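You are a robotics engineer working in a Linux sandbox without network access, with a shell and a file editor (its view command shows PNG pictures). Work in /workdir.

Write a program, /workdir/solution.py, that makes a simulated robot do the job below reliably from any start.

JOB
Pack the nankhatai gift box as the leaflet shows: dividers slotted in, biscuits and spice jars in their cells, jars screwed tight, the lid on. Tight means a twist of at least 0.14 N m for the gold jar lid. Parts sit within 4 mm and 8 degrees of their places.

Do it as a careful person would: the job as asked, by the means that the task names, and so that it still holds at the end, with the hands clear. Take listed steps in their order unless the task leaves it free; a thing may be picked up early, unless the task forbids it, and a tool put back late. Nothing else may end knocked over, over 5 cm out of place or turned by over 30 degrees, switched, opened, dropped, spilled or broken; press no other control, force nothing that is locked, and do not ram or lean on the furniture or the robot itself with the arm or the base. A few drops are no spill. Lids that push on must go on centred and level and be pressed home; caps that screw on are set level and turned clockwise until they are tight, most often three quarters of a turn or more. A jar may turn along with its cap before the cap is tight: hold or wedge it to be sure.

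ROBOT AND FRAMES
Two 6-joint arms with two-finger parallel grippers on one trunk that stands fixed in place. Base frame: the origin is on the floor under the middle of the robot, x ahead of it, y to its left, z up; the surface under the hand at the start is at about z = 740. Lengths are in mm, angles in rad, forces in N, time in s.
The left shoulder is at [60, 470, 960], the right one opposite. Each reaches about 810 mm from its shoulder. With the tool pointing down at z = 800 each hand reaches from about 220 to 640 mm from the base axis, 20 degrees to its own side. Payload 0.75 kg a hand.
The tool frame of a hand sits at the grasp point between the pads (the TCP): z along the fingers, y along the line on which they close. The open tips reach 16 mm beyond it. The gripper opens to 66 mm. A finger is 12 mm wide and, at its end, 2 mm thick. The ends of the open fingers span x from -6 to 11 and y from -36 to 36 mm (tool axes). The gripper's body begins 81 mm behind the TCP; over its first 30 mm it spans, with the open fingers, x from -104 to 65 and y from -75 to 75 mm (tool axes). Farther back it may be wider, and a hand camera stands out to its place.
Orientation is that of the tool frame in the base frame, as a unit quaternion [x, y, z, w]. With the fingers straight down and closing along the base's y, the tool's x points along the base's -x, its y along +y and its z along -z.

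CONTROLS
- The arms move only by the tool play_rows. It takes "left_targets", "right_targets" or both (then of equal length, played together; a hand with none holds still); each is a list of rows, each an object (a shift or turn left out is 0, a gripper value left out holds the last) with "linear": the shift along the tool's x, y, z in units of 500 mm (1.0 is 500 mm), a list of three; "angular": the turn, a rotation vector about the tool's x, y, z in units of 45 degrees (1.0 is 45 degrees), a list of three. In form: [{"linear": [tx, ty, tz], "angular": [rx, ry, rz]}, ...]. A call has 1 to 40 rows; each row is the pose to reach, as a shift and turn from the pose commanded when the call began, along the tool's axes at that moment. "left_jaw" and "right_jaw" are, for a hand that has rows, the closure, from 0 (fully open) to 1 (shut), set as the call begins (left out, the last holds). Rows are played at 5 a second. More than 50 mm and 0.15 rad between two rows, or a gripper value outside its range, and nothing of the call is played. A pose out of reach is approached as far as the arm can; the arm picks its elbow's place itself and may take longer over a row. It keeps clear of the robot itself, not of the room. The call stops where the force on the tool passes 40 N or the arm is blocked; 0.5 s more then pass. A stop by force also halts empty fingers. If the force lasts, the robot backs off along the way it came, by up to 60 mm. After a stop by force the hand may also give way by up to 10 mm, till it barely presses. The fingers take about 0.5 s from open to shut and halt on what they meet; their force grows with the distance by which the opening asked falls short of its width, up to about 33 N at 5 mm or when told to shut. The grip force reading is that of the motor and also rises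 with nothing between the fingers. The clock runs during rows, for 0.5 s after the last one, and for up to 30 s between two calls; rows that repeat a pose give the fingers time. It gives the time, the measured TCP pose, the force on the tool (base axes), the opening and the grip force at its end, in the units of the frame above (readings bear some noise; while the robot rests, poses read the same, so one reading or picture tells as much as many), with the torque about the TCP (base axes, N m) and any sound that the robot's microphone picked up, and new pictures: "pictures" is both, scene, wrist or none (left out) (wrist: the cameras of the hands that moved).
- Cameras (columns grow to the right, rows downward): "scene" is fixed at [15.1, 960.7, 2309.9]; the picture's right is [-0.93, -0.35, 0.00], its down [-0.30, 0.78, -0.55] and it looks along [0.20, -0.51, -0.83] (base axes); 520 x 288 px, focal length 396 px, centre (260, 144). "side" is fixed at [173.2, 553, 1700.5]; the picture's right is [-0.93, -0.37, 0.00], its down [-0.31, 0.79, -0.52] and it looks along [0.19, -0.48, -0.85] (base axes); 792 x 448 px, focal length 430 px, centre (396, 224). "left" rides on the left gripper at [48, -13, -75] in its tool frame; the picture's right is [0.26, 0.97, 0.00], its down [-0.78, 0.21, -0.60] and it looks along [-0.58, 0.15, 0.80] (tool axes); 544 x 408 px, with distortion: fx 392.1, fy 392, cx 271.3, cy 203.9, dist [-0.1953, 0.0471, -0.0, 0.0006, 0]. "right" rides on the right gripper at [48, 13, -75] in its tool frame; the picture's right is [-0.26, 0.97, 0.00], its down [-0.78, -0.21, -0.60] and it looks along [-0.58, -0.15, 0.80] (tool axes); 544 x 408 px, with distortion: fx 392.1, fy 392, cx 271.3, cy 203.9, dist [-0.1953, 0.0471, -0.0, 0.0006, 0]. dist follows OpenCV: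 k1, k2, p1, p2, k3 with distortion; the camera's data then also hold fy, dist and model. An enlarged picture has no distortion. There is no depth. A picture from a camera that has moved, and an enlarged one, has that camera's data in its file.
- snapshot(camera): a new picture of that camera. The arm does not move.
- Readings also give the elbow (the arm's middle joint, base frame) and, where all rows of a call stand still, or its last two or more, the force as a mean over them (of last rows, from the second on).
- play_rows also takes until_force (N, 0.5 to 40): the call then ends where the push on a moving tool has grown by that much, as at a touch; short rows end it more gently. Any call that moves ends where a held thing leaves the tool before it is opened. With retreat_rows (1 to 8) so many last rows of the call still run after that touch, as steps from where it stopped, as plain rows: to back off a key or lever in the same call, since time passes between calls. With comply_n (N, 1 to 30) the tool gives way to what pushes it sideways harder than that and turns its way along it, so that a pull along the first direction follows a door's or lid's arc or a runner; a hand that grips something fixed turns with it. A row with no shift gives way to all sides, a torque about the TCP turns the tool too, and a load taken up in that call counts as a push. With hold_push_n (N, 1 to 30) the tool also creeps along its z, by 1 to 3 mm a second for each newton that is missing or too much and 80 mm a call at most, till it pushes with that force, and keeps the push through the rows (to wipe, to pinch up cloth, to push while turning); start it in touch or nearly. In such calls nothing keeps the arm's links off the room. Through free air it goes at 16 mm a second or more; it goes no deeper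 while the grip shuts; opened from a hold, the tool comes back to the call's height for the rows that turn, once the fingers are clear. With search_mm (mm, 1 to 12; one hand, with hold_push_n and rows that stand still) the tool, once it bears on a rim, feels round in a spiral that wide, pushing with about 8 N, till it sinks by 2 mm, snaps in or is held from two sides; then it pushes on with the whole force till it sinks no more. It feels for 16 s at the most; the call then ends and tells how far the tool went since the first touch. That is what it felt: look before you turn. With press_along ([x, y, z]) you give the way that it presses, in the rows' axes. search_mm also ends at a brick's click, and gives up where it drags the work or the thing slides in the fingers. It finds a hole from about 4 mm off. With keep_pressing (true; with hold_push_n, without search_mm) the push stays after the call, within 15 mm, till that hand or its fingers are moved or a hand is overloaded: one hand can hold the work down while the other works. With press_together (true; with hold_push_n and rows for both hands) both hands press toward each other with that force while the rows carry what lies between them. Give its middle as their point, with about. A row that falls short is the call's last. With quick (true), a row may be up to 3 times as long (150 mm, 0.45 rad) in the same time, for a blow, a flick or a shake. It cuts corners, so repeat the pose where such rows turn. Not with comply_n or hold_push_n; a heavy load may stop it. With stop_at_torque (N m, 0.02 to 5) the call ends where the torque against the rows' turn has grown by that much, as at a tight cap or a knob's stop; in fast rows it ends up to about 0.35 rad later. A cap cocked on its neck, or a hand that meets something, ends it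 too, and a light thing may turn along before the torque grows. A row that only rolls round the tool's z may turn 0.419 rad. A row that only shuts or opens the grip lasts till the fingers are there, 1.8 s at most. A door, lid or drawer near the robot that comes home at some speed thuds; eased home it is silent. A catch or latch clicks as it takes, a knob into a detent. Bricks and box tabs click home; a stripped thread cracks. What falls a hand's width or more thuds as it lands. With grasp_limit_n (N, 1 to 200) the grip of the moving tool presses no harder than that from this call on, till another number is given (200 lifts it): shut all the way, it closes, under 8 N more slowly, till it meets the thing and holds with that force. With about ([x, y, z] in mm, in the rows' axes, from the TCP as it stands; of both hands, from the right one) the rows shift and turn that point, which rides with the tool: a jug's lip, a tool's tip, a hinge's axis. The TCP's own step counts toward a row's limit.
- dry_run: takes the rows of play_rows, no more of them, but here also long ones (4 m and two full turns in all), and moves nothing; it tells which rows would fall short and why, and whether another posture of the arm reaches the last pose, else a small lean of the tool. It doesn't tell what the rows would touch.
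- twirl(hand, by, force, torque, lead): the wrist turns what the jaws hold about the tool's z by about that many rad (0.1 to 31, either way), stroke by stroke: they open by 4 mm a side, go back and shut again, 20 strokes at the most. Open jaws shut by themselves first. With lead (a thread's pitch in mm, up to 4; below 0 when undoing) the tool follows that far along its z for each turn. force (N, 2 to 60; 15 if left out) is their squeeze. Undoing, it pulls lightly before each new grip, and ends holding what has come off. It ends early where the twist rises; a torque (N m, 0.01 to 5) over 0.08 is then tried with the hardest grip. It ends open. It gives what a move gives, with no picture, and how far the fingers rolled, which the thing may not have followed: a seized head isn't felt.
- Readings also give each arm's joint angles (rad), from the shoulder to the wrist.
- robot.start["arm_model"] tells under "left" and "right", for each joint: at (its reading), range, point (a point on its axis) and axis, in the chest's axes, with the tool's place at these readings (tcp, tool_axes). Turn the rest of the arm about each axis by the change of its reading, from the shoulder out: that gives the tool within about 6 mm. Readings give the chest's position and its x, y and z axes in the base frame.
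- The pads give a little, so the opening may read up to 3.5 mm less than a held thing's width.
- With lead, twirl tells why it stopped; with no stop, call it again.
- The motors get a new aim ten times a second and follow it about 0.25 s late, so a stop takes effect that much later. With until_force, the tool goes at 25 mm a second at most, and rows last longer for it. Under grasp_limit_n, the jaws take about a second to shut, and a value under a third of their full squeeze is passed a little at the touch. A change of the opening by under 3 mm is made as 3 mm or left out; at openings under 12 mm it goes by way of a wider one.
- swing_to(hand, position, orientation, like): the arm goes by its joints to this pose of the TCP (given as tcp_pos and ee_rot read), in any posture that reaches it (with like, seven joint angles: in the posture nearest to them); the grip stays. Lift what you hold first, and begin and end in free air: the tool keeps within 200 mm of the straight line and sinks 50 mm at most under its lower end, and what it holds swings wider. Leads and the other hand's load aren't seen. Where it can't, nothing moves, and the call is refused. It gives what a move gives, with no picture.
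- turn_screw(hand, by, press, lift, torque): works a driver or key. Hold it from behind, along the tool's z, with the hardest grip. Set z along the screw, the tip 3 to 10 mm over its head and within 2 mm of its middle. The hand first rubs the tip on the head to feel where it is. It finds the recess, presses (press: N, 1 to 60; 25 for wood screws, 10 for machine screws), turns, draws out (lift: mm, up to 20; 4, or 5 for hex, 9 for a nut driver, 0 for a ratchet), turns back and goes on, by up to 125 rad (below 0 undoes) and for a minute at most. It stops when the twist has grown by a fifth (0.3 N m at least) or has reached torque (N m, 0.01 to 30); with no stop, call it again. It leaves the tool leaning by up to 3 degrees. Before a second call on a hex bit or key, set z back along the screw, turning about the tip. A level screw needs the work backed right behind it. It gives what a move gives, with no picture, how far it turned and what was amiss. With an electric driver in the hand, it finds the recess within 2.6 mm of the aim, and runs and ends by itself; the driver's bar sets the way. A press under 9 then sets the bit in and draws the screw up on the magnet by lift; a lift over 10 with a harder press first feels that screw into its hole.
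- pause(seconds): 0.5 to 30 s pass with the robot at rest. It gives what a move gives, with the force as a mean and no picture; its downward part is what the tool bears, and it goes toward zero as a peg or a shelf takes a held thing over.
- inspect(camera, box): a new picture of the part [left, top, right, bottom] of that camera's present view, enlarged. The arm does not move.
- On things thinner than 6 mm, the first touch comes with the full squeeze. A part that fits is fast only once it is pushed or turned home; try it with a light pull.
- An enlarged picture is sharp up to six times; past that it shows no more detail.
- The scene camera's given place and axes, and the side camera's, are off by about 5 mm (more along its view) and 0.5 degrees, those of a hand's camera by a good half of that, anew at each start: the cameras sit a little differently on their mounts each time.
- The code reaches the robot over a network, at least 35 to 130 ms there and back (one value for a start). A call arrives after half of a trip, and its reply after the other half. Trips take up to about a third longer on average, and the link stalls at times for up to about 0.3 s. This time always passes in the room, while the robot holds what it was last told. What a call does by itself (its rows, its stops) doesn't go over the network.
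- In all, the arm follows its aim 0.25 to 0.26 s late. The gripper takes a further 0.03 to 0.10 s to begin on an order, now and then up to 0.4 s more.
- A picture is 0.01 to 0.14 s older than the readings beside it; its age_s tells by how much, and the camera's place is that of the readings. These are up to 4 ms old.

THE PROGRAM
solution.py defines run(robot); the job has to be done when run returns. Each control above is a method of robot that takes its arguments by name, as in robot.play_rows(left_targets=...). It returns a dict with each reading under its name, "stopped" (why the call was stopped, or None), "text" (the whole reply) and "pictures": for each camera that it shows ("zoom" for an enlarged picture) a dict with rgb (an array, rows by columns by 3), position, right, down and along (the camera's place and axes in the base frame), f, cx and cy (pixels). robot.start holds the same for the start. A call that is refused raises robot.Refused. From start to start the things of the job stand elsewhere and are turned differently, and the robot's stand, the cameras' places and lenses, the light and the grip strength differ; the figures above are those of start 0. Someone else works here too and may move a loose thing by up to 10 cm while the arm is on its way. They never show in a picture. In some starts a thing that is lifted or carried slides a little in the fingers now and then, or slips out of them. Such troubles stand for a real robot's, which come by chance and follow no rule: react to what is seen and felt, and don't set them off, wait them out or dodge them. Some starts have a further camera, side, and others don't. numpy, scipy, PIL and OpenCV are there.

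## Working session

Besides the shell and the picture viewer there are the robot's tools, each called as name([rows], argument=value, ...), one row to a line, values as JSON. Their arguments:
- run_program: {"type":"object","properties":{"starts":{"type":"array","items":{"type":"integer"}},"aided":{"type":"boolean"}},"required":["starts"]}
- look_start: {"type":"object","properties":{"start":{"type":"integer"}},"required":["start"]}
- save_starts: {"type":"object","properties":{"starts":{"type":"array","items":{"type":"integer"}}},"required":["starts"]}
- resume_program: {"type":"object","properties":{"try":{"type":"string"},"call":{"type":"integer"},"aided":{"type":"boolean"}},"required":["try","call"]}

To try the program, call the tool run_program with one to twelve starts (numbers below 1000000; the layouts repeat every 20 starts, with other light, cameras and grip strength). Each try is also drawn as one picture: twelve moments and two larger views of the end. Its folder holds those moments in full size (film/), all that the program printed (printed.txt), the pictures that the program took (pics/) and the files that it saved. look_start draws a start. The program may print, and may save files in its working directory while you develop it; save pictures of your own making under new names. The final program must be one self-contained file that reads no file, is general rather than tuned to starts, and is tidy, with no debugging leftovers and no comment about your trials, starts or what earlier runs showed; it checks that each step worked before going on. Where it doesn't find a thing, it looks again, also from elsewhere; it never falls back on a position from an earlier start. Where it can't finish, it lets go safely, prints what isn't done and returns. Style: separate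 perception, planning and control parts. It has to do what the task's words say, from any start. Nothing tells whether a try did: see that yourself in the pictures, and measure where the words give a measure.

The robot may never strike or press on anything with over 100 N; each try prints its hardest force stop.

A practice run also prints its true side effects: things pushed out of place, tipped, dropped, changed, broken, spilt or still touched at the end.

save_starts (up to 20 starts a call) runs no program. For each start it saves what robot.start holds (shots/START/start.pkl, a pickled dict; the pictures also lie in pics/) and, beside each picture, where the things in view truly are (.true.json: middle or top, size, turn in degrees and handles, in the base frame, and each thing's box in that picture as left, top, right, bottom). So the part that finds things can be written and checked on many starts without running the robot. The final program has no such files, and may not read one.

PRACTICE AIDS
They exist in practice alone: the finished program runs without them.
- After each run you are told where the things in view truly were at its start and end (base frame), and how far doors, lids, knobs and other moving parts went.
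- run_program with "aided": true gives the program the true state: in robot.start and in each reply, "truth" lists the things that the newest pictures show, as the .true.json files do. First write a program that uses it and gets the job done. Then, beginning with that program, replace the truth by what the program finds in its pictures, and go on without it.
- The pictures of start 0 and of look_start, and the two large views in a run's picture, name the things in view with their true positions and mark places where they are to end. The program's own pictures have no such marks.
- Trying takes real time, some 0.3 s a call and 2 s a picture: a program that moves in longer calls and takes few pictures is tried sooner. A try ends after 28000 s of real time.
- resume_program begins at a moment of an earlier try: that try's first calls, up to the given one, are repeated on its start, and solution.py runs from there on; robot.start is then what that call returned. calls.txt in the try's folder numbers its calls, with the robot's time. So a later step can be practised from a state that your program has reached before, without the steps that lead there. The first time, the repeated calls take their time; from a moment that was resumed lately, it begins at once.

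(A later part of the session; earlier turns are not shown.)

```bash
cd /workdir && cp -r src src_057 && cat src/i_job.py
```

```text
# =============================================================================
# Control: looking about
# =============================================================================

class Scout:
    """Moves the hands, one at a time, and keeps the scene up to date with their cameras."""
    ROUGHLY = [20, 20, 15, 0.1, 0.1, 0.1]
    CALIBRATION_VIEWS = [(420, 10, 0, 0), (320, 10, 0, 0), (230, 25, 0, 0), (400, 40, 0, 0), (250, 15, 25, 40),
                         (250, 20, 0, 90), (250, 15, -25, -40), (250, 20, 0, -90), (350, 30, -20, -30),
                         (350, 30, 20, 30)]
    SURVEY_AIMS = [(330, 60), (470, 60), (610, 60), (610, 270), (470, 270), (330, 270),
                   (330, 480), (470, 480), (610, 480)]

    def __init__(self, robot):
        self.scene = Scene()
        self.arms = left, right = Arm(robot, "left"), Arm(robot, "right")
        left.other, right.other = right, left
        self.models = [arm.model for arm in self.arms]

    def travel(self, arm, target, opening=None):
        points, thing = hand_points(opening or arm.gap), arm.load and arm.load.thing
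        if thing:
            points = np.vstack([points] + [block.faces(10) for block in thing.shape.blocks(inverse(arm.load.hold))])
        arm.follow(route(arm.model, arm.tool, target, points, self.scene.obstacles(thing)), opening=opening)

    def park(self, arm):
        if norm(difference(arm.tool, arm.rest)[:3]) > 80:
            self.travel(arm, arm.rest)

    def go(self, arm, target, opening=None):
        if not self.scene.hand:
            self.park(arm.other)
        self.travel(arm, target, opening)

    def look(self, arm, target, *wishes, **more):
        tool = viewpoint(arm.model, self.scene.obstacles(), np.array(target, float), *wishes, **more)
        if tool is None:
            raise Trouble(f"the {arm.side} hand has no place to look from")
        self.go(arm, tool, None if arm.load else Arm.OPEN)
        return arm.picture()

    def look_over(self, arm, middle, aside=0):
        """A picture of the whole box or lid."""
        return self.look(arm, middle - 45 * rot_z(heading(arm.model, middle))[:, 0], 320, -12, aside)

    def nearest_arm(self, point):
        return min(self.arms, key=lambda arm: norm(point - arm.kinematics.shoulder) + 1000 * bool(arm.load))

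    def calibrate(self):
        """Each hand looks at the box from many sides; all begins anew if the box moves meanwhile."""
        for attempt, aim in enumerate(((500, 0), (420, 120), (420, -80), (500, 0), (350, 0)), 1):
            rough = search_box(self.look(self.arms[0], aim + (TABLE,), 450, 10), self.ROUGHLY, UPRIGHT_READING)
            if rough and self.calibrate_on(Calibration(self.models, rough.pose, 70 * attempt)):
                return
        raise Trouble("the box is not to be found")

    def calibrate_on(self, calibration):
        for arm in self.arms:
            floors, misses = [], 0
            for view in self.CALIBRATION_VIEWS:
                floor = self.sight_box(arm, calibration, view)
                floors += [] if floor is None else [floor]
                misses += floor is None
                if misses == 3:
                    return False
            arm.cast = cast_of(np.vstack(floors)).astype(np.float32)
        self.scene.box = calibration.box
        return any(self.sight_box(self.arms[0], calibration, view) is not None for view in self.CALIBRATION_VIEWS[1:3])

    def sight_box(self, arm, calibration, view):
        """Adds a view to the calibration and gives the colours of the box's floor in it; None if it is of no use."""
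        picture = self.look(arm, calibration.box[:3, 3], *view)
        fit = fit_box(picture, self.ROUGHLY, calibration.box)
        if fit and calibration.add(arm.model, arm.joints, picture, fit):
            return floor_colours(picture, fit.pose)
        return None

    def survey(self, out=-10):
        """Pictures of the whole table."""
        return [self.look(arm, (x, y * np.sign(arm.rest[1, 3]), TABLE + 10), 390, out, facing=0)
                for arm in self.arms for x, y in self.SURVEY_AIMS]

    def explore(self):
        self.calibrate()
        pictures = self.survey()
        self.find_box(self.arms[1])
        self.scene.edges, self.scene.fixtures = find_surroundings(pictures, self.scene.box)
        self.scene.take_stock(pictures)
        if not self.knows_all():
            self.scene.take_stock(self.survey(out=12))

    def knows_all(self):
        return not any(self.scene.missing(kind) for kind in KINDS)

    def follow_traces(self):
        """Looks for what has gone missing around the places where it last was."""
        while self.scene.traces:
            trace = self.scene.traces.pop()
            if not self.knows_all():
                pictures = [self.look(self.nearest_arm(trace), trace, 340, out, aside)
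                            for out, aside in ((-10, 0), (10, 20), (10, -20))]
                self.scene.take_stock(pictures, area_around(trace, 170))

    def find_box(self, arm):
        """A picture of the box, which is searched for if it isn't where it was."""
        for aside in (0, 20, -20):
            picture = self.look_over(arm, self.scene.box[:3, 3] + BOX_RIM * EZ, aside)
            if self.scene.refit_box(picture, leeway=40):
                return picture
            wide = self.look(arm, self.scene.box[:3, 3], 450, 0, aside)
            fit = search_box(wide, [20, 20, 2, 0.01, 0.01, 0.1], self.scene.box)
            if fit:
                self.scene.move_box(fit.pose)
        raise Trouble("the box is not to be found")

    def look_closely(self, arm, thing, aside=0):
        if thing.shape.is_strip:
            facing = heading(arm.model, thing.middle)
            facing += wrapped(yaw_of(thing.pose) + np.pi / 2 - facing, np.pi)
            return self.look(arm, thing.middle, 260, 8, aside, facing=facing)
        if thing.shape is LID:
            return self.look_over(arm, thing.middle, aside)
        return self.look(arm, thing.middle, 190, 8 if thing.shape is CAP else -12, aside)

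    def locate(self, arm, thing):
        """Finds a loose thing again from close by, and gives the picture that shows it."""
        for aside in (0, 22):
            picture = self.look_closely(arm, thing, aside)
            if self.scene.refind(thing, [picture]):
                return picture
        self.scene.lose(thing)
        raise Trouble(f"the {thing.kind.name} is no longer where it was")

    def measure(self, arm, thing, aside=0):
        """A close picture of a packed thing, by which it and the box are brought up to date."""
        picture = self.look_closely(arm, thing, aside)
        self.scene.refit_box(picture)
        return picture, self.scene.refit(thing, picture, thing.play)

    def check_box(self, arm, new=None, closely=False):
        """Looks into the box. What isn't in its place on a closer look counts as loose again."""
        scene, overview = self.scene, self.find_box(arm)
        for thing in scene.packed():
            if thing.shape in DIVIDERS and thing is not new or scene.is_covered(thing):
                continue
            for aside in (0, 18) if closely or thing is new and thing.shape is BISCUIT else (None, 0, 18):
                if aside is None:
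                    picture, fit = overview, scene.refit(thing, overview, thing.play)
                else:
                    picture, fit = self.measure(arm, thing, aside)
                if thing.shape in DIVIDERS:
                    is_there = thing.shape.is_clear(fit)
                else:
                    is_there = fit.good(0.35, 15) and (thing is not new or scene.shows(picture, thing))
                if is_there and scene.is_in_place(thing):
                    break
            else:
                print(f"The {thing.kind.name} isn't in its place.")
                thing.packed = None


# =============================================================================
# Control: the job
# =============================================================================

class Packer(Scout):
    """Works through the leaflet's steps; after any trouble it looks again and takes up the work anew."""
    PATIENCE = 25
    TIGHT = 0.14        # N m
    FULL_THREAD = 5.5   # rad; a cap that feels tight sooner is tried once more

    def work(self):
        self.explore()
        setbacks = 0
        while self.scene.to_do() and setbacks < self.PATIENCE:
            count = len(self.scene.to_do())
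            try:
                self.do(easiest_step(self.models, self.scene))
            except Trouble as trouble:
                print(f"Trouble: {trouble}.")
                self.recover()
            setbacks += len(self.scene.to_do()) >= count

    def do(self, step):
        scene = self.scene
        if step.kind is None:
            self.bring_box(step)
            return scene.allows(step) and self.tighten(step)
        for out in (-10, 12):
            if not scene.loose(step.kind):
                scene.take_stock(self.survey(out))
        thing = choose_thing(self.models, scene, step)
        if thing is None:
            raise Trouble(f"no {step.kind.name} is to be found")
        options = [take_option(model, scene, thing) for model in self.models]
        if not (scene.is_inside(thing) or any(len(option.costs) for option in options)):
            scene.lose(thing)
            raise Trouble(f"what looks like the {thing.kind.name} is out of reach")
        if not thing.shape.is_fallen:
            self.bring_box(step, options)
        if thing.shape is LID and not scene.is_inside(thing):
            self.check_box(self.nearest_arm(scene.box[:3, 3]), closely=True)
        if not scene.allows(step):
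            return None
        arm = min(self.arms, key=lambda arm: plan_grasp(arm.model, scene, thing, step)[0])
        if step.jar:
            self.measure(arm, scene.packed_for(step.jar))
        self.grasp(arm, thing, step)
        if scene.is_in_cell(thing, step):
            self.nudge(arm, step)
        else:
            self.lift(arm)
            if thing.shape.is_fallen:
                arm = self.hand_over(arm, step)
            self.put(arm, step)
        return self.check_lid(arm, thing) if thing.shape is LID else self.check_part(arm, thing, step)

    def bring_box(self, step, options=None):
        """Slides the box to where the step can be done well."""
        for _ in range(3):
            free = [arm.model for arm in self.arms if not arm.load]
            slide = plan_slide(self.models, free, self.scene, step, options)
            if slide is None:
                return
            self.slide_box(self.arms[self.models.index(slide.model)], slide)

    def slide_box(self, arm, slide):
        scene = self.scene
        for _ in range(2):
            self.find_box(arm)
            if norm(difference(scene.box, slide.path[0])[:3]) > 6:
                return
            self.go(arm, shifted(scene.box @ slide.hold, 28 * EZ), WALL_GRIP.opening)
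            if scene.refit_box(arm.picture(), weakest=-1):
                break
        arm.move(scene.box @ slide.hold)
        arm.shut(WALL_GRIP)
        hold = inverse(scene.box) @ arm.tool
        tools = [arm.tool] + list(slide.path[1:] @ hold)
        try:
            arm.follow([q for a, b in zip(tools, tools[1:]) for q in line(arm.model, a, b, 8)], touch=True)
        finally:
            scene.move_box(arm.tool @ inverse(hold))
        arm.relax()
        arm.open(WALL_GRIP.release)
        arm.rise(45)
        self.check_box(arm)

    def grasp(self, arm, thing, step):
        """Takes the thing after a look from right over it. At a mat's edge only two views tell whether it leans."""
        scene, pictures = self.scene, [self.locate(arm, thing)]
        for attempt in (1, 2, 3):
            grip, before = grip_for(scene, thing), thing.pose
            cost, grasp = plan_grasp(arm.model, scene, thing, step)
            if not np.isfinite(cost):
                raise Trouble(f"the {thing.kind.name} is out of reach")
            self.go(arm, thing.pose @ shifted(grasp, (thing.shape.top - grip.tips + 14) * EZ), grip.opening)
            pictures.append(arm.picture())
            if scene.is_inside(thing):
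                scene.refit_box(pictures[-1])
            may_lean = (len(scene.shapes_of(thing.kind)) > 1
                        or thing.shape.turns > 2 and len(scene.supports(thing.shape, thing.middle)) > 1)
            doubt = 0.15 if may_lean and scene.refind(thing, pictures) else 0.4
            lean = 0.015 + doubt * tilt_of(thing.pose)
            if not thing.shape.is_clear(scene.refit(thing, pictures[-1], [2.5, 2.5, 1.5, lean, lean, 0.04])):
                pictures = [self.locate(arm, thing)]
            elif is_slight(difference(thing.pose, before), 4, 5 * DEG * attempt):
                break
        else:
            raise Trouble(f"the {thing.kind.name} isn't seen clearly")
        arm.move(thing.pose @ shifted(grasp, (thing.shape.top - grip.tips + 3) * EZ))
        arm.move(thing.pose @ grasp, step=6)
        arm.shut(grip)
        arm.load = Load(thing, grip, pinched(inverse(thing.pose) @ arm.tool, grasp), thing.pose)

    @staticmethod
    def lift(arm):
        load = arm.load
        for height in (24, 14, 14):
            arm.rise(height)
            if (load.thing.pose - load.origin)[2, 3] > 14:
                return
        raise Trouble(f"the {load.thing.kind.name} is stuck")

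    def hand_over(self, giver, step):
        """The hand holds out a fallen part upright. The other one, which is given back, takes it from above."""
        scene, taker, load = self.scene, giver.other, giver.load
        thing, grip = load.thing, GRIPS[step.kind.shape]
        plan = plan_handover(giver.model, taker.model, scene, load)
        if plan is None:
            raise Trouble(f"the {thing.kind.name} can't be handed over")
        tool, grasp = plan
        self.go(giver, tool)
        offered = Thing(thing.kind, thing.pose @ thing.shape.standing)
        scene.hand = hand_blocks(giver.tool, giver.gap)
        try:
            self.approach(taker, offered, grasp)
            taker.shut(grip)
        except Trouble:
            taker.open(grip.opening)
            if norm(taker.tool[:3, 3] - offered.middle) < 80:
                taker.move(taker.tool @ pose(-50 * EZ))
            raise
        finally:
            scene.hand = []
        thing.shape = offered.shape
        taker.load = Load(thing, grip, pinched(inverse(offered.pose) @ taker.tool, grasp), scene.box @ step.place)
        giver.open(load.grip.release)
        giver.move(shifted(giver.tool, -60 * unit(giver.tool[:3, 2] * [1, 1, 0])))
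        self.bring_box(step, [held_option(taker.model, taker.load.hold)])
        taker.load.origin = scene.box @ step.place
        return taker

    def approach(self, arm, offered, grasp):
        """Brings the fingers round a part that the other hand holds out, by what the camera shows of it."""
        def see(pictures, spread, reaches):
            guesses = [shifted(offered.pose, spread[0] * way) for way in np.vstack([0 * EX, np.eye(3), -np.eye(3)])]
            fit = best_fit(pictures, offered.shape.outline, guesses, spread, reaches, self.scene.hand)
            if not offered.shape.is_clear(fit):
                raise Trouble(f"the {offered.kind.name} isn't seen in the other hand")
            offered.pose = fit.pose

        grip = GRIPS[offered.shape]
        views = [self.look_closely(arm, offered, aside) for aside in (-15, 15)]
        see(views, [6, 6, 6, 0.15, 0.15, 0.15], (16, 10, 6, 3, 2))
        self.go(arm, offered.pose @ shifted(grasp, (offered.shape.top - grip.tips + 20) * EZ), grip.opening)
        see(views + [arm.picture()], [2, 2, 2, 0.04, 0.04, 0.04], (8, 4, 2))
        arm.reach(offered.pose @ grasp)

    def nudge(self, arm, step):
        """Slides the held thing to the middle of its cell."""
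        thing = arm.load.thing
        place = thing.shape.nearest(self.scene.box @ step.place, thing.pose)
        now = flat_pose(*thing.middle[:2], place[2, 3], yaw_of(thing.pose))
        arm.reach(shifted(place, EZ) @ inverse(now) @ arm.tool)
        self.let_go(arm)
        thing.pose, thing.packed = place, step

    def put(self, arm, step):
        thing, grip = arm.load.thing, arm.load.grip
        for attempt in range(6):
            place = self.line_up(arm, step)
            if self.lower(arm, place) < grip.slack + grip.doubt + 0.3 * attempt:
                break
            print(f"The {thing.kind.name} has caught on something.")
            arm.relax()
            arm.rise(24)
            if step.jar:
                self.measure(arm.other, self.scene.packed_for(step.jar))
        else:
            raise Trouble(f"the {thing.kind.name} won't go in")
        self.let_go(arm)
        thing.pose, thing.packed = flat_pose(*thing.pose[:2, 3], place[2, 3], yaw_of(thing.pose)), step

    def line_up(self, arm, step):
        """Brings the held thing over its place, sees both in one picture and gives that place."""
        scene, load = self.scene, arm.load
        grip, trust = load.grip, {}
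        for _ in range(6):
            cost, place = plan_place(arm.model, scene, load.thing, step, load.hold)
            if not np.isfinite(cost):
                raise Trouble(f"the place of the {load.thing.kind.name} is out of reach")
            target = shifted(scene.box @ place, grip.hover * EZ) @ load.hold
            self.go(arm, target)
            if not arm.holds(grip):
                raise Trouble(f"the {load.thing.kind.name} has slipped out")
            picture = arm.picture()
            load.hold = refit_hold(picture, arm.tool, load.thing.shape, load.hold)
            if not scene.refit_box(picture, **trust):
                self.find_box(arm.other)
                trust = {"leeway": 8, "weakest": -1}
                self.bring_box(step, [held_option(arm.model, load.hold)])
            elif is_slight(difference(shifted(scene.box @ place, grip.hover * EZ) @ load.hold, target), 4, 3 * DEG):
                return scene.box @ place
        raise Trouble(f"the {load.thing.kind.name} can't be lined up")

    @staticmethod
    def lower(arm, place):
        """Lowers the held thing, seats it and gives the height over its place at which it has come to rest."""
        thing, grip, hold = arm.load.thing, arm.load.grip, arm.load.hold

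        def height():
            return (thing.pose - place)[2, 3]

        def tool_at(level):
            return shifted(place, level * EZ) @ hold

        arm.reach(tool_at(grip.entry + 4))
        for level in sorted({max(grip.entry - 10, grip.drop), grip.drop}, reverse=True):
            arm.move(tool_at(level), step=4, touch=True)
            if height() > level + 6.5:
                arm.wiggle(tool_at(height() - 7))
                arm.move(tool_at(level), step=4, touch=True)
            if height() > level + 6.5:
                return np.inf
        if grip.press:
            with suppress(Blocked):
                arm.press(tool_at(0), grip.press)
                if height() > grip.slack:
                    arm.wiggle(tool_at(height() - 3))
                arm.press(tool_at(0), grip.press)
        elif norm((thing.pose - place)[:2, 3]) > 1.2:
            arm.reach(tool_at(grip.drop))
        return height()

    @staticmethod
    def let_go(arm):
        shape, grip = arm.load.thing.shape, arm.load.grip
        arm.relax()
        arm.open(grip.release)
        arm.rise(shape.top - grip.tips + 12)

    def check_part(self, arm, thing, step):
        self.check_box(arm, thing)
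        if step.jar and thing.packed:
            jar = self.scene.packed_for(step.jar)
            jar.shape, jar.pose = CLOSED_JAR, shifted(jar.pose, (thing.pose - jar.pose)[:3, 3] * [1, 1, 0])
            self.scene.things.remove(thing)

    def check_lid(self, arm, lid):
        """A lid whose foot is down at the box's floor is home, even if the press has pushed both aside a little."""
        scene = self.scene
        self.locate(arm, lid)
        if np.all(scene.misfit(lid, STEPS[-1]) < (25, 3, 15)) and tilt_of(lid.pose) < 1.5 * DEG:
            seen = lid.pose
            scene.move_box(facing_like(seen, scene.box))
            lid.pose, lid.packed = seen, STEPS[-1]
        else:
            print("The box lid isn't home.")
            lid.packed = None

    def tighten(self, step):
        """Screws a cap down, stroke by stroke; the jar's corners wedge in its cell and hold it."""
        scene, grip = self.scene, TWIST_GRIP
        jar = scene.packed_for(step.jar)
        arm = min(self.arms, key=lambda arm: twist_costs(arm.model, scene.box, step))
        self.go(arm, upright(arm.model, apply(jar.pose, (grip.tips + 25) * EZ), -ROLL_LIMIT), grip.opening)
        picture = arm.picture()
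        is_seen = scene.refit_box(picture)
        cap = Thing(JAR_CAP, jar.pose @ pose(CAP_SET_ON * EZ))
        if not (is_seen and CAP.is_clear(scene.refit(cap, picture, [2.5, 2.5, 1.5, 0.01, 0.01, 0.01], jar))):
            raise Trouble(f"the lid of the {jar.kind.name} isn't where it was")
        axis = apply(scene.box @ step.jar.place, grip.tips * EZ)
        middle, turned, was_stiff = cap.pose[:2, 3], 0.0, False
        for _ in range(5):
            arm.reach(upright(arm.model, np.r_[middle, axis[2]], -ROLL_LIMIT))
            arm.shut(grip)
            is_stiff = self.stroke(arm, axis)
            arm.relax()
            middle, turned = apply(arm.tool, PAD)[:2], turned + arm.joints[5] + ROLL_LIMIT
            if is_stiff and (was_stiff or turned > self.FULL_THREAD):
                jar.shape = TIGHT_JAR
                square = upright(arm.model, apply(arm.tool, FINGER_END), arm.joints[5] - WEDGE_TURN)
                arm.move(square, touch=True)
                arm.reach(shifted(square, (axis - apply(square, FINGER_END)) * [1, 1, 0] + EZ))
                arm.relax()
                break
            was_stiff = is_stiff
            arm.open(grip.release)
            arm.rise(9)
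            arm.follow([np.r_[arm.joints[:5], -ROLL_LIMIT]])
        jar.pose = flat_pose(*apply(arm.tool, PAD)[:2], jar.pose[2, 3], yaw_of(scene.box))
        arm.open(grip.release)
        arm.rise(25)
        self.check_box(arm)

    def stroke(self, arm, axis):
        """Rolls the wrist clockwise round the axis; True once the twist is over its mark beyond the readings' doubt.

        The hand presses harder while the twist lasts, so that the box doesn't turn. The stroke ends
        early where the fingers slip off the cap's middle or slide down it.
        """
        twists, gap = np.zeros(2), arm.gap
        while arm.joints[5] < ROLL_LIMIT - 0.2 and (twists > 0.1).sum() < 12:
            roll = 0.3 if twists[-1] < 0.05 and twists[-2] < 0.09 else 0.06
            force = TWIST_GRIP.press + 0.3 * (twists > 0.1).sum()
            arm.press(upright(arm.model, axis, arm.joints[5] + roll), force, roll)
            twists = np.r_[twists, arm.twist()]
            if (twists[-2:].min() > self.TIGHT + 0.06
                    or any(twists[-count:].mean() > self.TIGHT + 0.075 / count ** 0.5 for count in range(3, 9))):
                return True
            if apply(arm.tool, FINGER_END)[2] < axis[2] - 5 or arm.gap < gap - 1.3:
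                break
        return False

    def free_hands(self):
        """Puts back what is held, lets go and rises."""
        for arm in self.arms:
            load = arm.load
            arm.relax()
            if load and arm.holds(load.grip):
                if norm((load.thing.pose - load.origin)[:2, 3]) > 10:
                    self.go(arm, shifted(load.origin, 30 * EZ) @ load.hold)
                    arm.reach(shifted(load.origin, 12 * EZ) @ load.hold)
                arm.move(load.origin @ load.hold, step=5, touch=True)
                if (load.thing.pose - load.origin)[2, 3] > 4:
                    arm.wiggle(load.origin @ load.hold)
                self.let_go(arm)
                continue
            if load:
                fallen = load.thing.pose
                load.thing.pose = flat_pose(*fallen[:2, 3], load.origin[2, 3], yaw_of(fallen))
                self.scene.upset.add(load.thing.kind)
            arm.open(min(arm.gap + 10, Arm.OPEN))
            if arm.tool[2, 3] < TABLE + 110:
                arm.rise(50)

    def recover(self):
        try:
            self.free_hands()
            arm = self.nearest_arm(self.scene.box[:3, 3])
            lids = list(filter(self.scene.is_inside, self.scene.loose(BOX_LID)))
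            self.check_lid(arm, *lids) if lids else self.check_box(arm)
            self.follow_traces()
        except Trouble as trouble:
            print(f"More trouble: {trouble}.")


def run(robot):
    packer = Packer(robot)
    try:
        packer.work()
    except Exception as trouble:
        print(f"Giving up: {trouble}.")
    try:
        if any(arm.load for arm in packer.arms):
            packer.free_hands()
        for arm in packer.arms:
            packer.park(arm)
    except Trouble as trouble:
        print(f"The hands aren't clear: {trouble}.")
    left = [step.name for step in packer.scene.to_do()]
    print("Not done: " + "; ".join(left) + "." if left else "The box is packed and closed.")
```

View /workdir/runs/057_start407/film.png

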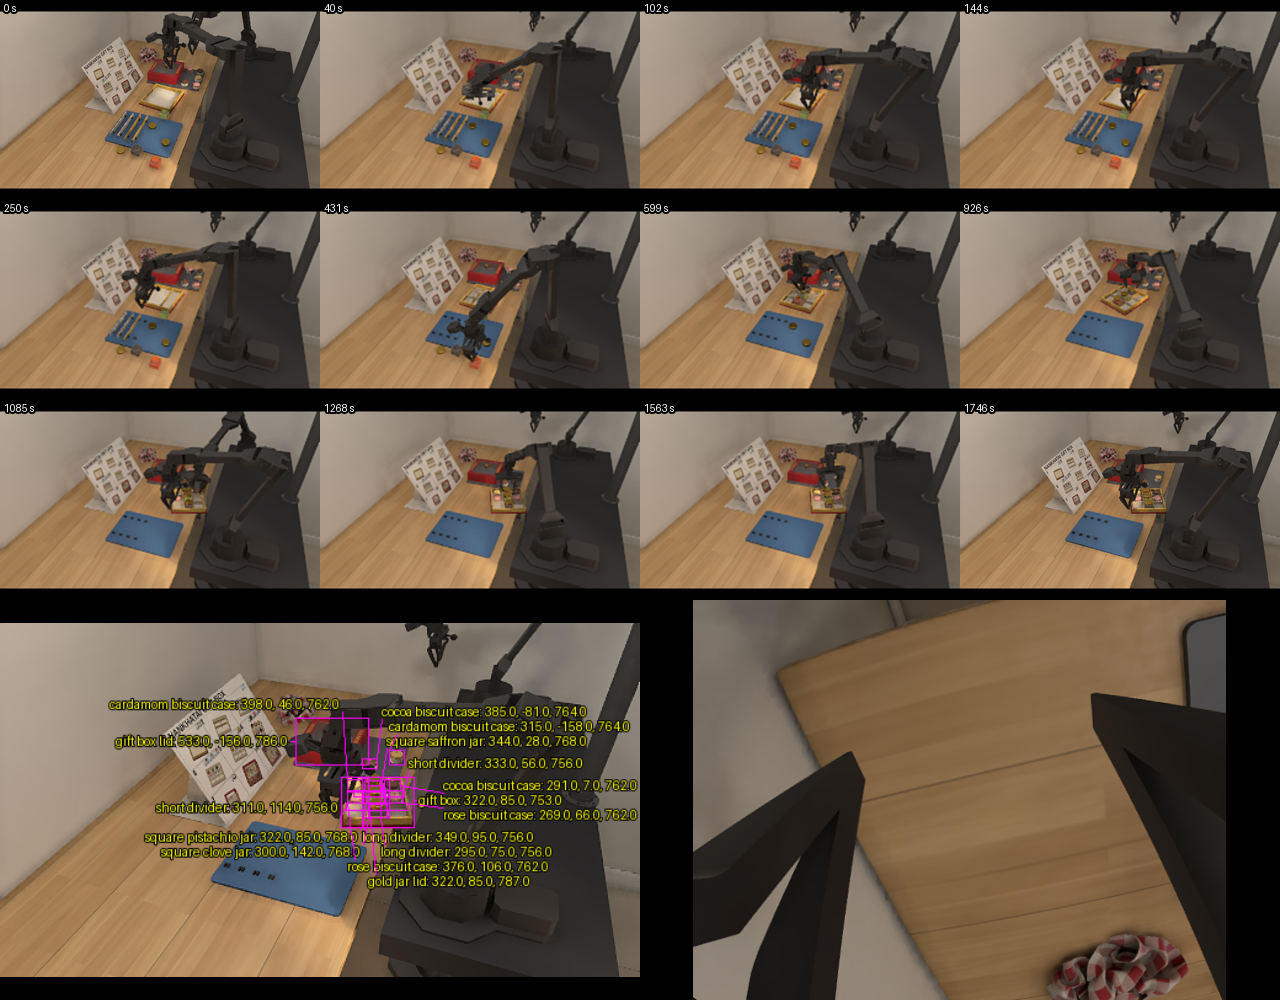

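```bash
cd /workdir && cat src/h_arm.py src/dev.py; ls runs/057_start407 runs/057_start407/pics | head -30; cat lg.sh show.py
```

```text
# =============================================================================
# Control: one arm
# =============================================================================

class Trouble(Exception):
    """Something is not as it should be, so the step has to be begun anew."""


class Blocked(Trouble):
    """The force on a hand has passed its limit."""


@dataclass
class Load:
    thing: Thing
    grip: Grip
    hold: np.ndarray    # the tool's pose on the thing
    origin: np.ndarray  # where the thing was taken from


class Arm:
    """Moves one hand to true poses, making up for the sag and the friction of its joints."""
    OPEN = 66.0
    STICKINESS = 0.8
    STIFFNESS = np.array([180, 180, 180, 20, 20, 7])
    REVERSAL = np.array([0.7, 0.7, 1.5, 2, 2, 2]) / 1000

    def __init__(self, robot, side):
        self.robot, self.side, self.other = robot, side, None
        self.kinematics = Kinematics(robot.start, side)
        self.load = None
        self.read(robot.start)
        self.model = HandModel(self.kinematics, self.reading, robot.start["pictures"][side])
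        self.rest = pose((300, 450 * np.sign(self.kinematics.shoulder[1]), 1000), TOOL_DOWN)
        self.cast = np.zeros(3, np.float32)
        self.drag = np.zeros(6)
        self.command = self.joints + self.lag(self.joints, self.drag)

    def read(self, reply):
        self.reading = pose(reply[self.side + "_tcp_pos"],
                            Rotation.from_quat(reply[self.side + "_ee_rot"]).as_matrix())
        self.joints = self.kinematics.inverse(self.reading)
        self.gap = reply[self.side + "_finger_gap"]
        self.torque = np.array(reply[self.side + "_torque"])
        if self.load:
            self.load.thing.pose = self.tool @ inverse(self.load.hold)

    def call(self, targets, opening=None, **options):
        options[self.side + "_targets"] = [{"linear": (step[:3, 3] / 500).tolist(),
                                            "angular": (rotvec(step) / (np.pi / 4)).tolist()} for step in targets]
        if opening is not None:
            options[self.side + "_jaw"] = float(np.clip(1 - opening / self.OPEN, 0, 1))
        try:
            reply = self.robot.play_rows(**options)
        except self.robot.Refused as refusal:
            raise Trouble(f"the {self.side} arm refused to move: {refusal}") from refusal
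        self.read(reply)
        self.other.read(reply)
        if reply["stopped"]:
            self.command = self.joints.copy()
            raise (Blocked if "force" in reply["stopped"] else Trouble)(reply["stopped"])

    @property
    def tool(self):
        return self.model.tool(self.joints)

    def lag(self, q, drag):
        """Command less reading for each joint; drag is +1 or -1 by the way that it last moved."""
        upper, fore = np.sin(q[1] + self.kinematics.crank), np.sin(q[1] + q[2])
        hand = 0.2 * (fore * np.cos(q[4]) + np.cos(q[1] + q[2]) * np.sin(q[4]) * np.cos(q[3]))
        sag = np.array([0, -14 * upper - 12 * fore - 29 * hand, -7 * fore + 4 * hand, 0, -13 * hand, 0])
        friction = np.array([2.2, 8 + 9 * abs(upper) + 5 * hand, 5.4, 2.8, 3.2, 2.2])
        return (sag + drag * friction * self.STICKINESS) / 1000

    def play(self, commands, opening=None, hold=1):
        """Sends joint commands as rows."""
        rows = [self.command]
        for command in commands:
            rows += sweep(self.kinematics, rows[-1], command, 46.0, 0.14)
        rows = np.array(rows[1:] + rows[-1:] * hold)
        for part in np.array_split(rows, np.ceil(len(rows) / 40)):
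            self.call(inverse(self.kinematics.forward(self.command)) @ self.kinematics.forward(part), opening)
            self.command = part[-1]

    def follow(self, path, touch=False, **options):
        """Plays a path of joint angles. With touch, a lag at its end counts as contact, not as drift."""
        before, commands = self.joints, []
        for previous, q in zip([self.joints] + path, path):
            self.drag = np.clip(self.drag + (q - previous) / self.REVERSAL, -1, 1)
            commands.append(q + self.lag(q, self.drag))
        self.play(commands, **options)
        if not touch:
            self.settle(before)

    def settle(self, before):
        """Takes the arm's place in free air as the new base of the friction model."""
        sag = self.lag(self.joints, 0)
        held = np.clip((self.command - self.joints - sag) / (self.lag(self.joints, 1) - sag), -1, 1)
        self.drag = np.where(abs(self.joints - before) > 0.003, self.drag, held)
        self.command = self.joints + self.lag(self.joints, self.drag)

    def move(self, target, step=8.0, **options):
        self.follow(line(self.model, self.tool, target, step), **options)

    def reach(self, target):
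        """Moves to the target, and once more if the hand has come to rest beside it, unless something bears it."""
        for _ in range(3):
            before = self.joints
            self.move(target, step=5, touch=True)
            miss = (self.tool - target)[:3, 3]
            if miss[2] > 7:
                break
            self.settle(before)
            if norm(miss * [1, 1, 0.4]) < 1.1:
                break

    def wiggle(self, target):
        """Circles round the target, so that an edge that has caught can find its way."""
        ways = np.vstack([1.2 * RADIAL[::6], 2.2 * RADIAL[::6], [0 * EX]])
        self.follow(list(self.model.joints(shifted(target, ways))), touch=True)

    def rise(self, height):
        self.move(shifted(self.tool, height * EZ), step=6.0)

    def press(self, target, force, roll=0.0):
        """Bears down on what the hand touches, straight over the target, and rolls the wrist on by this much."""
        over = shifted(target, (self.tool - target)[2, 3] * EZ)
        q, lower = self.model.joints(shifted(over, np.outer([0, -3], EZ)))
        self.drag = np.clip(self.drag + (lower - q) / self.REVERSAL, -1, 1)
        heights = self.kinematics.forward(q + 1e-3 * np.eye(7, 6))[:, 2, 3]
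        command = q + self.lag(q, self.drag) - force * (heights[:6] - heights[6]) / self.STIFFNESS
        self.play([np.r_[command[:5], self.command[5] + roll]], hold=2)

    def relax(self):
        """Stops pushing, so that the hand won't spring away when it lets go."""
        self.drag = np.zeros(6)
        self.play([self.joints + self.lag(self.joints, 0)])

    def shut(self, grip):
        self.call([np.eye(4)], 0, grasp_limit_n=grip.force)
        if not self.holds(grip):
            raise Trouble(f"the {self.side} hand has shut to {self.gap} mm instead of {grip.width} mm")

    def holds(self, grip):
        return max(grip.width - 4.5, 0.3 * grip.width) < self.gap < grip.width + 2

    def open(self, opening):
        self.load = None
        self.call([np.eye(4)], opening)

    def picture(self):
        shot = self.robot.snapshot(camera=self.side)["pictures"][self.side]
        picture = Picture(shot, self.tool @ self.model.mount, self.cast)
        for sign in (-1, 1):
            picture.hide(apply(self.tool, finger_points(self.gap, sign)))
        return picture

    def twist(self):
        """The clockwise torque that the wrist puts on what it holds, beyond its own friction."""
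        return (self.STIFFNESS[5] * (self.command[5] - self.joints[5] - 0.008) + self.torque[2] - 0.03) / 2


# ---- development aids
import pickle, time, os, sys, builtins, functools
np.set_printoptions(precision=1,suppress=True,linewidth=200)
def fmt(d): return '['+' '.join('%.1f'%v for v in np.r_[d[:3],d[3:]/DEG])+']'
class D: steps=0; dz=np.zeros(3); truth=None; n=0; f=None; last=None; tag=[]; fits=[]; npic=0; t=0
_print=print
def log(*a): D.log.write(' '.join(str(x) for x in a)+'\n'); D.log.flush()
def print(*a): _print(*a); log('***',*a)
class Log:
    def __init__(s,robot): s._r=robot; s.start=robot.start; s.Refused=robot.Refused
    def __getattr__(s,n):
        def f(**kw):
            r=getattr(s._r,n)(**kw); D.n+=1; D.t=r.get('t',D.t)
            if 't' in r: D.last=r
            if 'truth' in r: D.truth=r['truth']
            extra=[l for l in r['text'].split('\n') if not l.startswith(('left_','right_','t:','chest','pictures','truth','taken','left joints','right joints'))]
            extra=[l for l in extra if not l.startswith('stops so far')]
            if r['stopped'] or extra: log('   !!',D.n,r['stopped'],extra)
            return r
        return f
def _named():
    g={k:v for k,v in globals().items() if isinstance(v,(Kind,Shape,Grip,type)) and getattr(v,'__module__',None)==Kind.__module__}
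    g.update({'STEP%d'%i:s for i,s in enumerate(STEPS)}); g.update({'FALLEN%d'%i:s for i,s in enumerate(sum(FALLEN.values(),[]))}); g.update({'FGRIP%d'%i:GRIPS[s] for i,s in enumerate(sum(FALLEN.values(),[]))}); return g
def dumps(o):
    import io; names={id(v):k for k,v in _named().items()}; f=io.BytesIO()
    p=type('P',(pickle.Pickler,),{'persistent_id':lambda s,o:'robot' if isinstance(o,Log) else names.get(id(o))})(f); p.dump(o); return f.getvalue()
def loads(b,robot=None):
    import io; g=_named(); g['robot']=robot
    return type('U',(pickle.Unpickler,),{'persistent_load':lambda s,p:g[p]})(io.BytesIO(b)).load()
def wrap(owner,name,after=None,before=None):
    raw=owner[name] if isinstance(owner,dict) else owner.__dict__[name]; static=isinstance(raw,staticmethod); fn=raw.__func__ if static else raw
    def w(*a,**k):
        D.tag.append(name)
        try:
            b=before(*a,**k) if before else None
            r=fn(*a,**k)
        finally: D.tag.pop()
        if after: after(r,b,*a,**k)
        return r
    if isinstance(owner,dict): owner[name]=w
    else: setattr(owner,name,staticmethod(w) if static else w)
G=globals()
def _pic(p,_,arm):
    D.npic+=1; q=dict(rgb=cv2.imencode('.jpg',p.rgb.astype(np.uint8),[1,97,cv2.IMWRITE_JPEG_SAMPLING_FACTOR,cv2.IMWRITE_JPEG_SAMPLING_FACTOR_444])[1].tobytes(),f=p.focal[0],fy=p.focal[1],cx=p.centre[0]+.5,cy=p.centre[1]+.5,dist=p.dist)
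    pickle.dump((D.npic,'/'.join(D.tag),arm.side,q,p.camera,arm.cast.copy(),arm.tool,arm.gap,dumps((D.packer.scene,arm.load))),D.f); D.f.flush()
    if D.truth: pickle.dump((D.npic,D.truth),D.tf); D.tf.flush()
D.all=[]
def _fit(r,*a,**k): D.all.append(r); D.fit=r
def fs(): return '%d/%d'%(D.fit.matched,D.fit.seen)
def install():
    Packer.PATIENCE=10
    work=Packer.work
    def _work(s):
        try: work(s)
        except Exception:
            import traceback; D.steps>LIMIT or print(traceback.format_exc()); raise
    Packer.work=_work
    wrap(Arm,'picture',_pic); wrap(G,'fit_outline',_fit)
    for n in ('look_closely','find_box','measure','check_box','grasp','lift','nudge','put','line_up','survey','follow_traces','recover','tighten','hand_over','approach'): wrap(Scout if n in Scout.__dict__ else Packer,n)
    wrap(G,'fit_box',lambda r,*a: setattr(D,'fit',r or D.fit))
    wrap(Scout,'sight_box',lambda r,_,s,arm,c,v: log('  p%d sight'%D.npic,arm.side,fs(),r is not None,'cost %.0f'%c.cost))
    wrap(G,'search_box',lambda r,*a: log('  p%d search_box'%D.npic,r and ('%d/%d'%(r.matched,r.seen),r.pose[:3,3],round(yaw_of(r.pose)/DEG))))
    wrap(G,'fit_resting',lambda r,_,ps,shape,spot,*a: 'take_stock' in D.tag or log('  p%d resting%s %d/%d'%(D.npic,'*'*shape.is_fallen,r.matched,r.seen),fmt(difference(r.pose@pose(shape.middle*EZ),spot)),'z %.1f'%r.pose[2,3]))
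    wrap(Scene,'take_stock',lambda r,b,s,*p: log('  p%d stock'%D.npic,[(t.kind.name[:6]+'*'*t.shape.is_fallen,*t.pose[:3,3].round().astype(int).tolist(),round(tilt_of(t.pose)/DEG)) for t in s.things if t not in b],'missing',[k.name for k in KINDS if s.missing(k)]),lambda s,*p:list(s.things))
    wrap(Scene,'refit_box',lambda r,b,s,*a,**k: log('  p%d box'%D.npic,fs(),'w%.2f'%D.fit.weakest,fmt(difference(D.fit.pose,b)),'' if r else 'BAD'),lambda s,*a,**k:s.box)
    def _refit(r,b,s,t,*a):
        f='%d/%d'%(r.matched,r.seen); bad='' if t.shape.is_clear(r) else 'BAD'
        if t.packed:
            at=inverse(s.box)@(r.pose if bad else t.pose); d=min((difference(at,p) for p in s.place_for(t.packed)@t.shape.alike),key=lambda d:norm(d[3:]))
            log('    p%d in box'%D.npic,t.kind.name,f,fmt(d),'moved',(r.pose-b)[:2,3],bad,'' if s.is_in_place(t) else 'OFF')
        else: log('  p%d refit'%D.npic,t.kind.name,f,fmt(difference(r.pose if bad else t.pose,b)),bad)
    wrap(Scene,'refit',_refit,lambda s,t,*a:t.pose)
    wrap(G,'refit_hold',lambda r,_,p,tool,shape,hold: log('  p%d held'%D.npic,*['%d/%d'%(f.matched,f.seen) for f in D.all],fmt(difference(inverse(r),inverse(hold))),'BAD' if r is hold else ''),lambda *a: D.all.clear())
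    wrap(Arm,'move',lambda r,_,arm,T,*a,**k: set(D.tag)&{'lower','grasp','lift','nudge','tighten','slide_box','hand_over'} and log('     move c%d'%D.n,fmt(difference(arm.tool,T)),'e%.2f'%arm.joints[2],'tilt %.0f'%(tilt_of(T)/DEG),'gap',arm.gap))
    def _press(r,b,arm,T,f,roll=0):
        if roll: D.dz=(arm.tool-T)[:3,3]; D.gap=arm.gap
        else: log('     press',f,fmt(difference(arm.tool,T)),D.last[arm.side+'_ft_force'])
    wrap(Arm,'press',_press)
    def _follow(r,b,arm,path,touch=False,**k): D.ff.append((arm.side,'/'.join(D.tag),touch,arm.load and arm.load.thing.kind.name,b,np.array(path[-3:]),D.cmd,D.drag,arm.joints.copy()))
    def _play(r,b,arm,*a,**k): D.cmd,D.drag=arm.command.copy(),arm.drag.copy()
    D.ff=[]; wrap(Arm,'play',_play); wrap(Arm,'follow',_follow,lambda arm,*a,**k:(arm.joints.copy(),arm.command.copy(),arm.drag.copy()))
    wrap(Arm,'wiggle',lambda r,b,arm,T: log('     wiggle',fmt(difference(arm.tool,T))))
    wrap(Arm,'shut',lambda r,b,arm,g: log('     shut c%d'%D.n,arm.gap,fmt(difference(arm.tool,b))),lambda arm,g:arm.tool)
    wrap(Arm,'twist',lambda r,_,arm: D.fits.append('%.0f'%(r*100)))
    def _stroke(r,b,s,arm,axis): log('     stroke',r,D.dz,'q%.2f'%arm.joints[5],'gap',arm.gap,':',' '.join(D.fits)); D.fits.clear()
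    wrap(Packer,'stroke',_stroke)
    wrap(Packer,'lower',lambda r,_,arm,place: log('  lower %.1f'%r,fmt(difference(arm.tool@inverse(arm.load.hold),place))))
    wrap(Packer,'slide_box',None,lambda s,arm,sl: log('SLIDE',arm.side,sl.path[0][:2,3],round(yaw_of(sl.path[0])/DEG),'->',sl.path[-1][:2,3],round(yaw_of(sl.path[-1])/DEG),len(sl.path)))
    def _do(s,step):
        D.steps=getattr(D,'steps',0)+1
        if D.steps>LIMIT: raise RuntimeError('limit')
        pickle.dump((D.n,D.npic,dumps(s)),D.ck); D.ck.flush(); log('STEP',STEPS.index(step),step.name,'call',D.n,'t %.0f'%D.t,'real %.0f'%(time.time()-D.t0))
    wrap(Packer,'do',None,_do)
    wrap(Scout,'locate',None,lambda s,arm,t: log('  locate',arm.side,t.kind.name,t.pose[:3,3]))
    wrap(G,'best_fit',lambda r,_,ps,o,g,*a: 'approach' in D.tag and log('  p%d offered %d/%d'%(D.npic,r.matched,r.seen),fmt(difference(r.pose,g[0]))))
    wrap(G,'plan_handover',lambda r,_,g,t,sc,l: log('  HANDOVER',r and (r[0][:3,3],'z',(r[0][:3,2]*100).round(),'q',g.joints(r[0]),'taker',t.joints(r[0]@inverse(l.hold)@l.thing.shape.standing@r[1]))))
    def _init(r,_,s,robot):
        D.packer=s
        if RESUME:
            f=open('/workdir/runs/%s/ck.pkl'%RESUME[0],'rb')
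            while D.n!=RESUME[1]: D.n,D.npic,b=pickle.load(f)
            s.__dict__.update(loads(b,robot).__dict__); s.scene.__dict__.setdefault('upset',set()); s.scene.__dict__.setdefault('hand',[]); s.explore=lambda:None; del s.__dict__['explore']; Scout.explore=lambda s:None
    wrap(Scout,'__init__',_init)
LIMIT=999
RESUME=None
_run=run
def run(robot):
    D.f=open('pics.pkl','wb'); D.ck=open('ck.pkl','wb'); D.tf=open('truth.pkl','wb'); D.log=open('dev.txt','w'); D.t0=time.time(); install()
    if RESUME:
        st=pickle.load(open('/workdir/shots/0/start.pkl','rb')); robot.start.setdefault('arm_model',st['arm_model']); robot.start['pictures']=st['pictures']
    try: _run(Log(robot))
    finally: pickle.dump(D.ff,open('ff.pkl','wb'))
    log('END calls',D.n,'pics',D.npic,'t %.0f'%D.t,'real %.0f'%(time.time()-D.t0))
runs/057_start407:
calls.txt
film
film.png
pics
printed.txt
solution.py

runs/057_start407/pics:
000_left.json
000_left.png
000_right.json
000_right.png
000_scene.json
000_scene.png
000_side.json
000_side.png
004_left.json
004_left.png
006_left.json
006_left.png
009_left.json
009_left.png
011_left.json
011_left.png
014_left.json
014_left.png
016_left.json
016_left.png
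019_left.json
#!/bin/bash
# lg.sh run from to : compact log between two patterns
sed -n "/$2/,/$3/p" runs/$1/dev.txt | grep -v "in box.*moved \[ *-\?0\.[0-9]* *-\?0\.[0-9]* *\]  $" | grep -v " sight " | sed 's/^ *//; s/ gap [0-9.]*$//; s/the commanded pose.*//' | cut -c1-${4:-170}
from lib4 import *
r=sys.argv[1]; R=raw(int(r) if r.isdigit() else r); ns=[int(x) for x in sys.argv[2:]]
sheet([overlay(getpic(R[n]),1.5 if len(ns)<=4 else 1) for n in ns],2 if len(ns)<=4 else 3)
```

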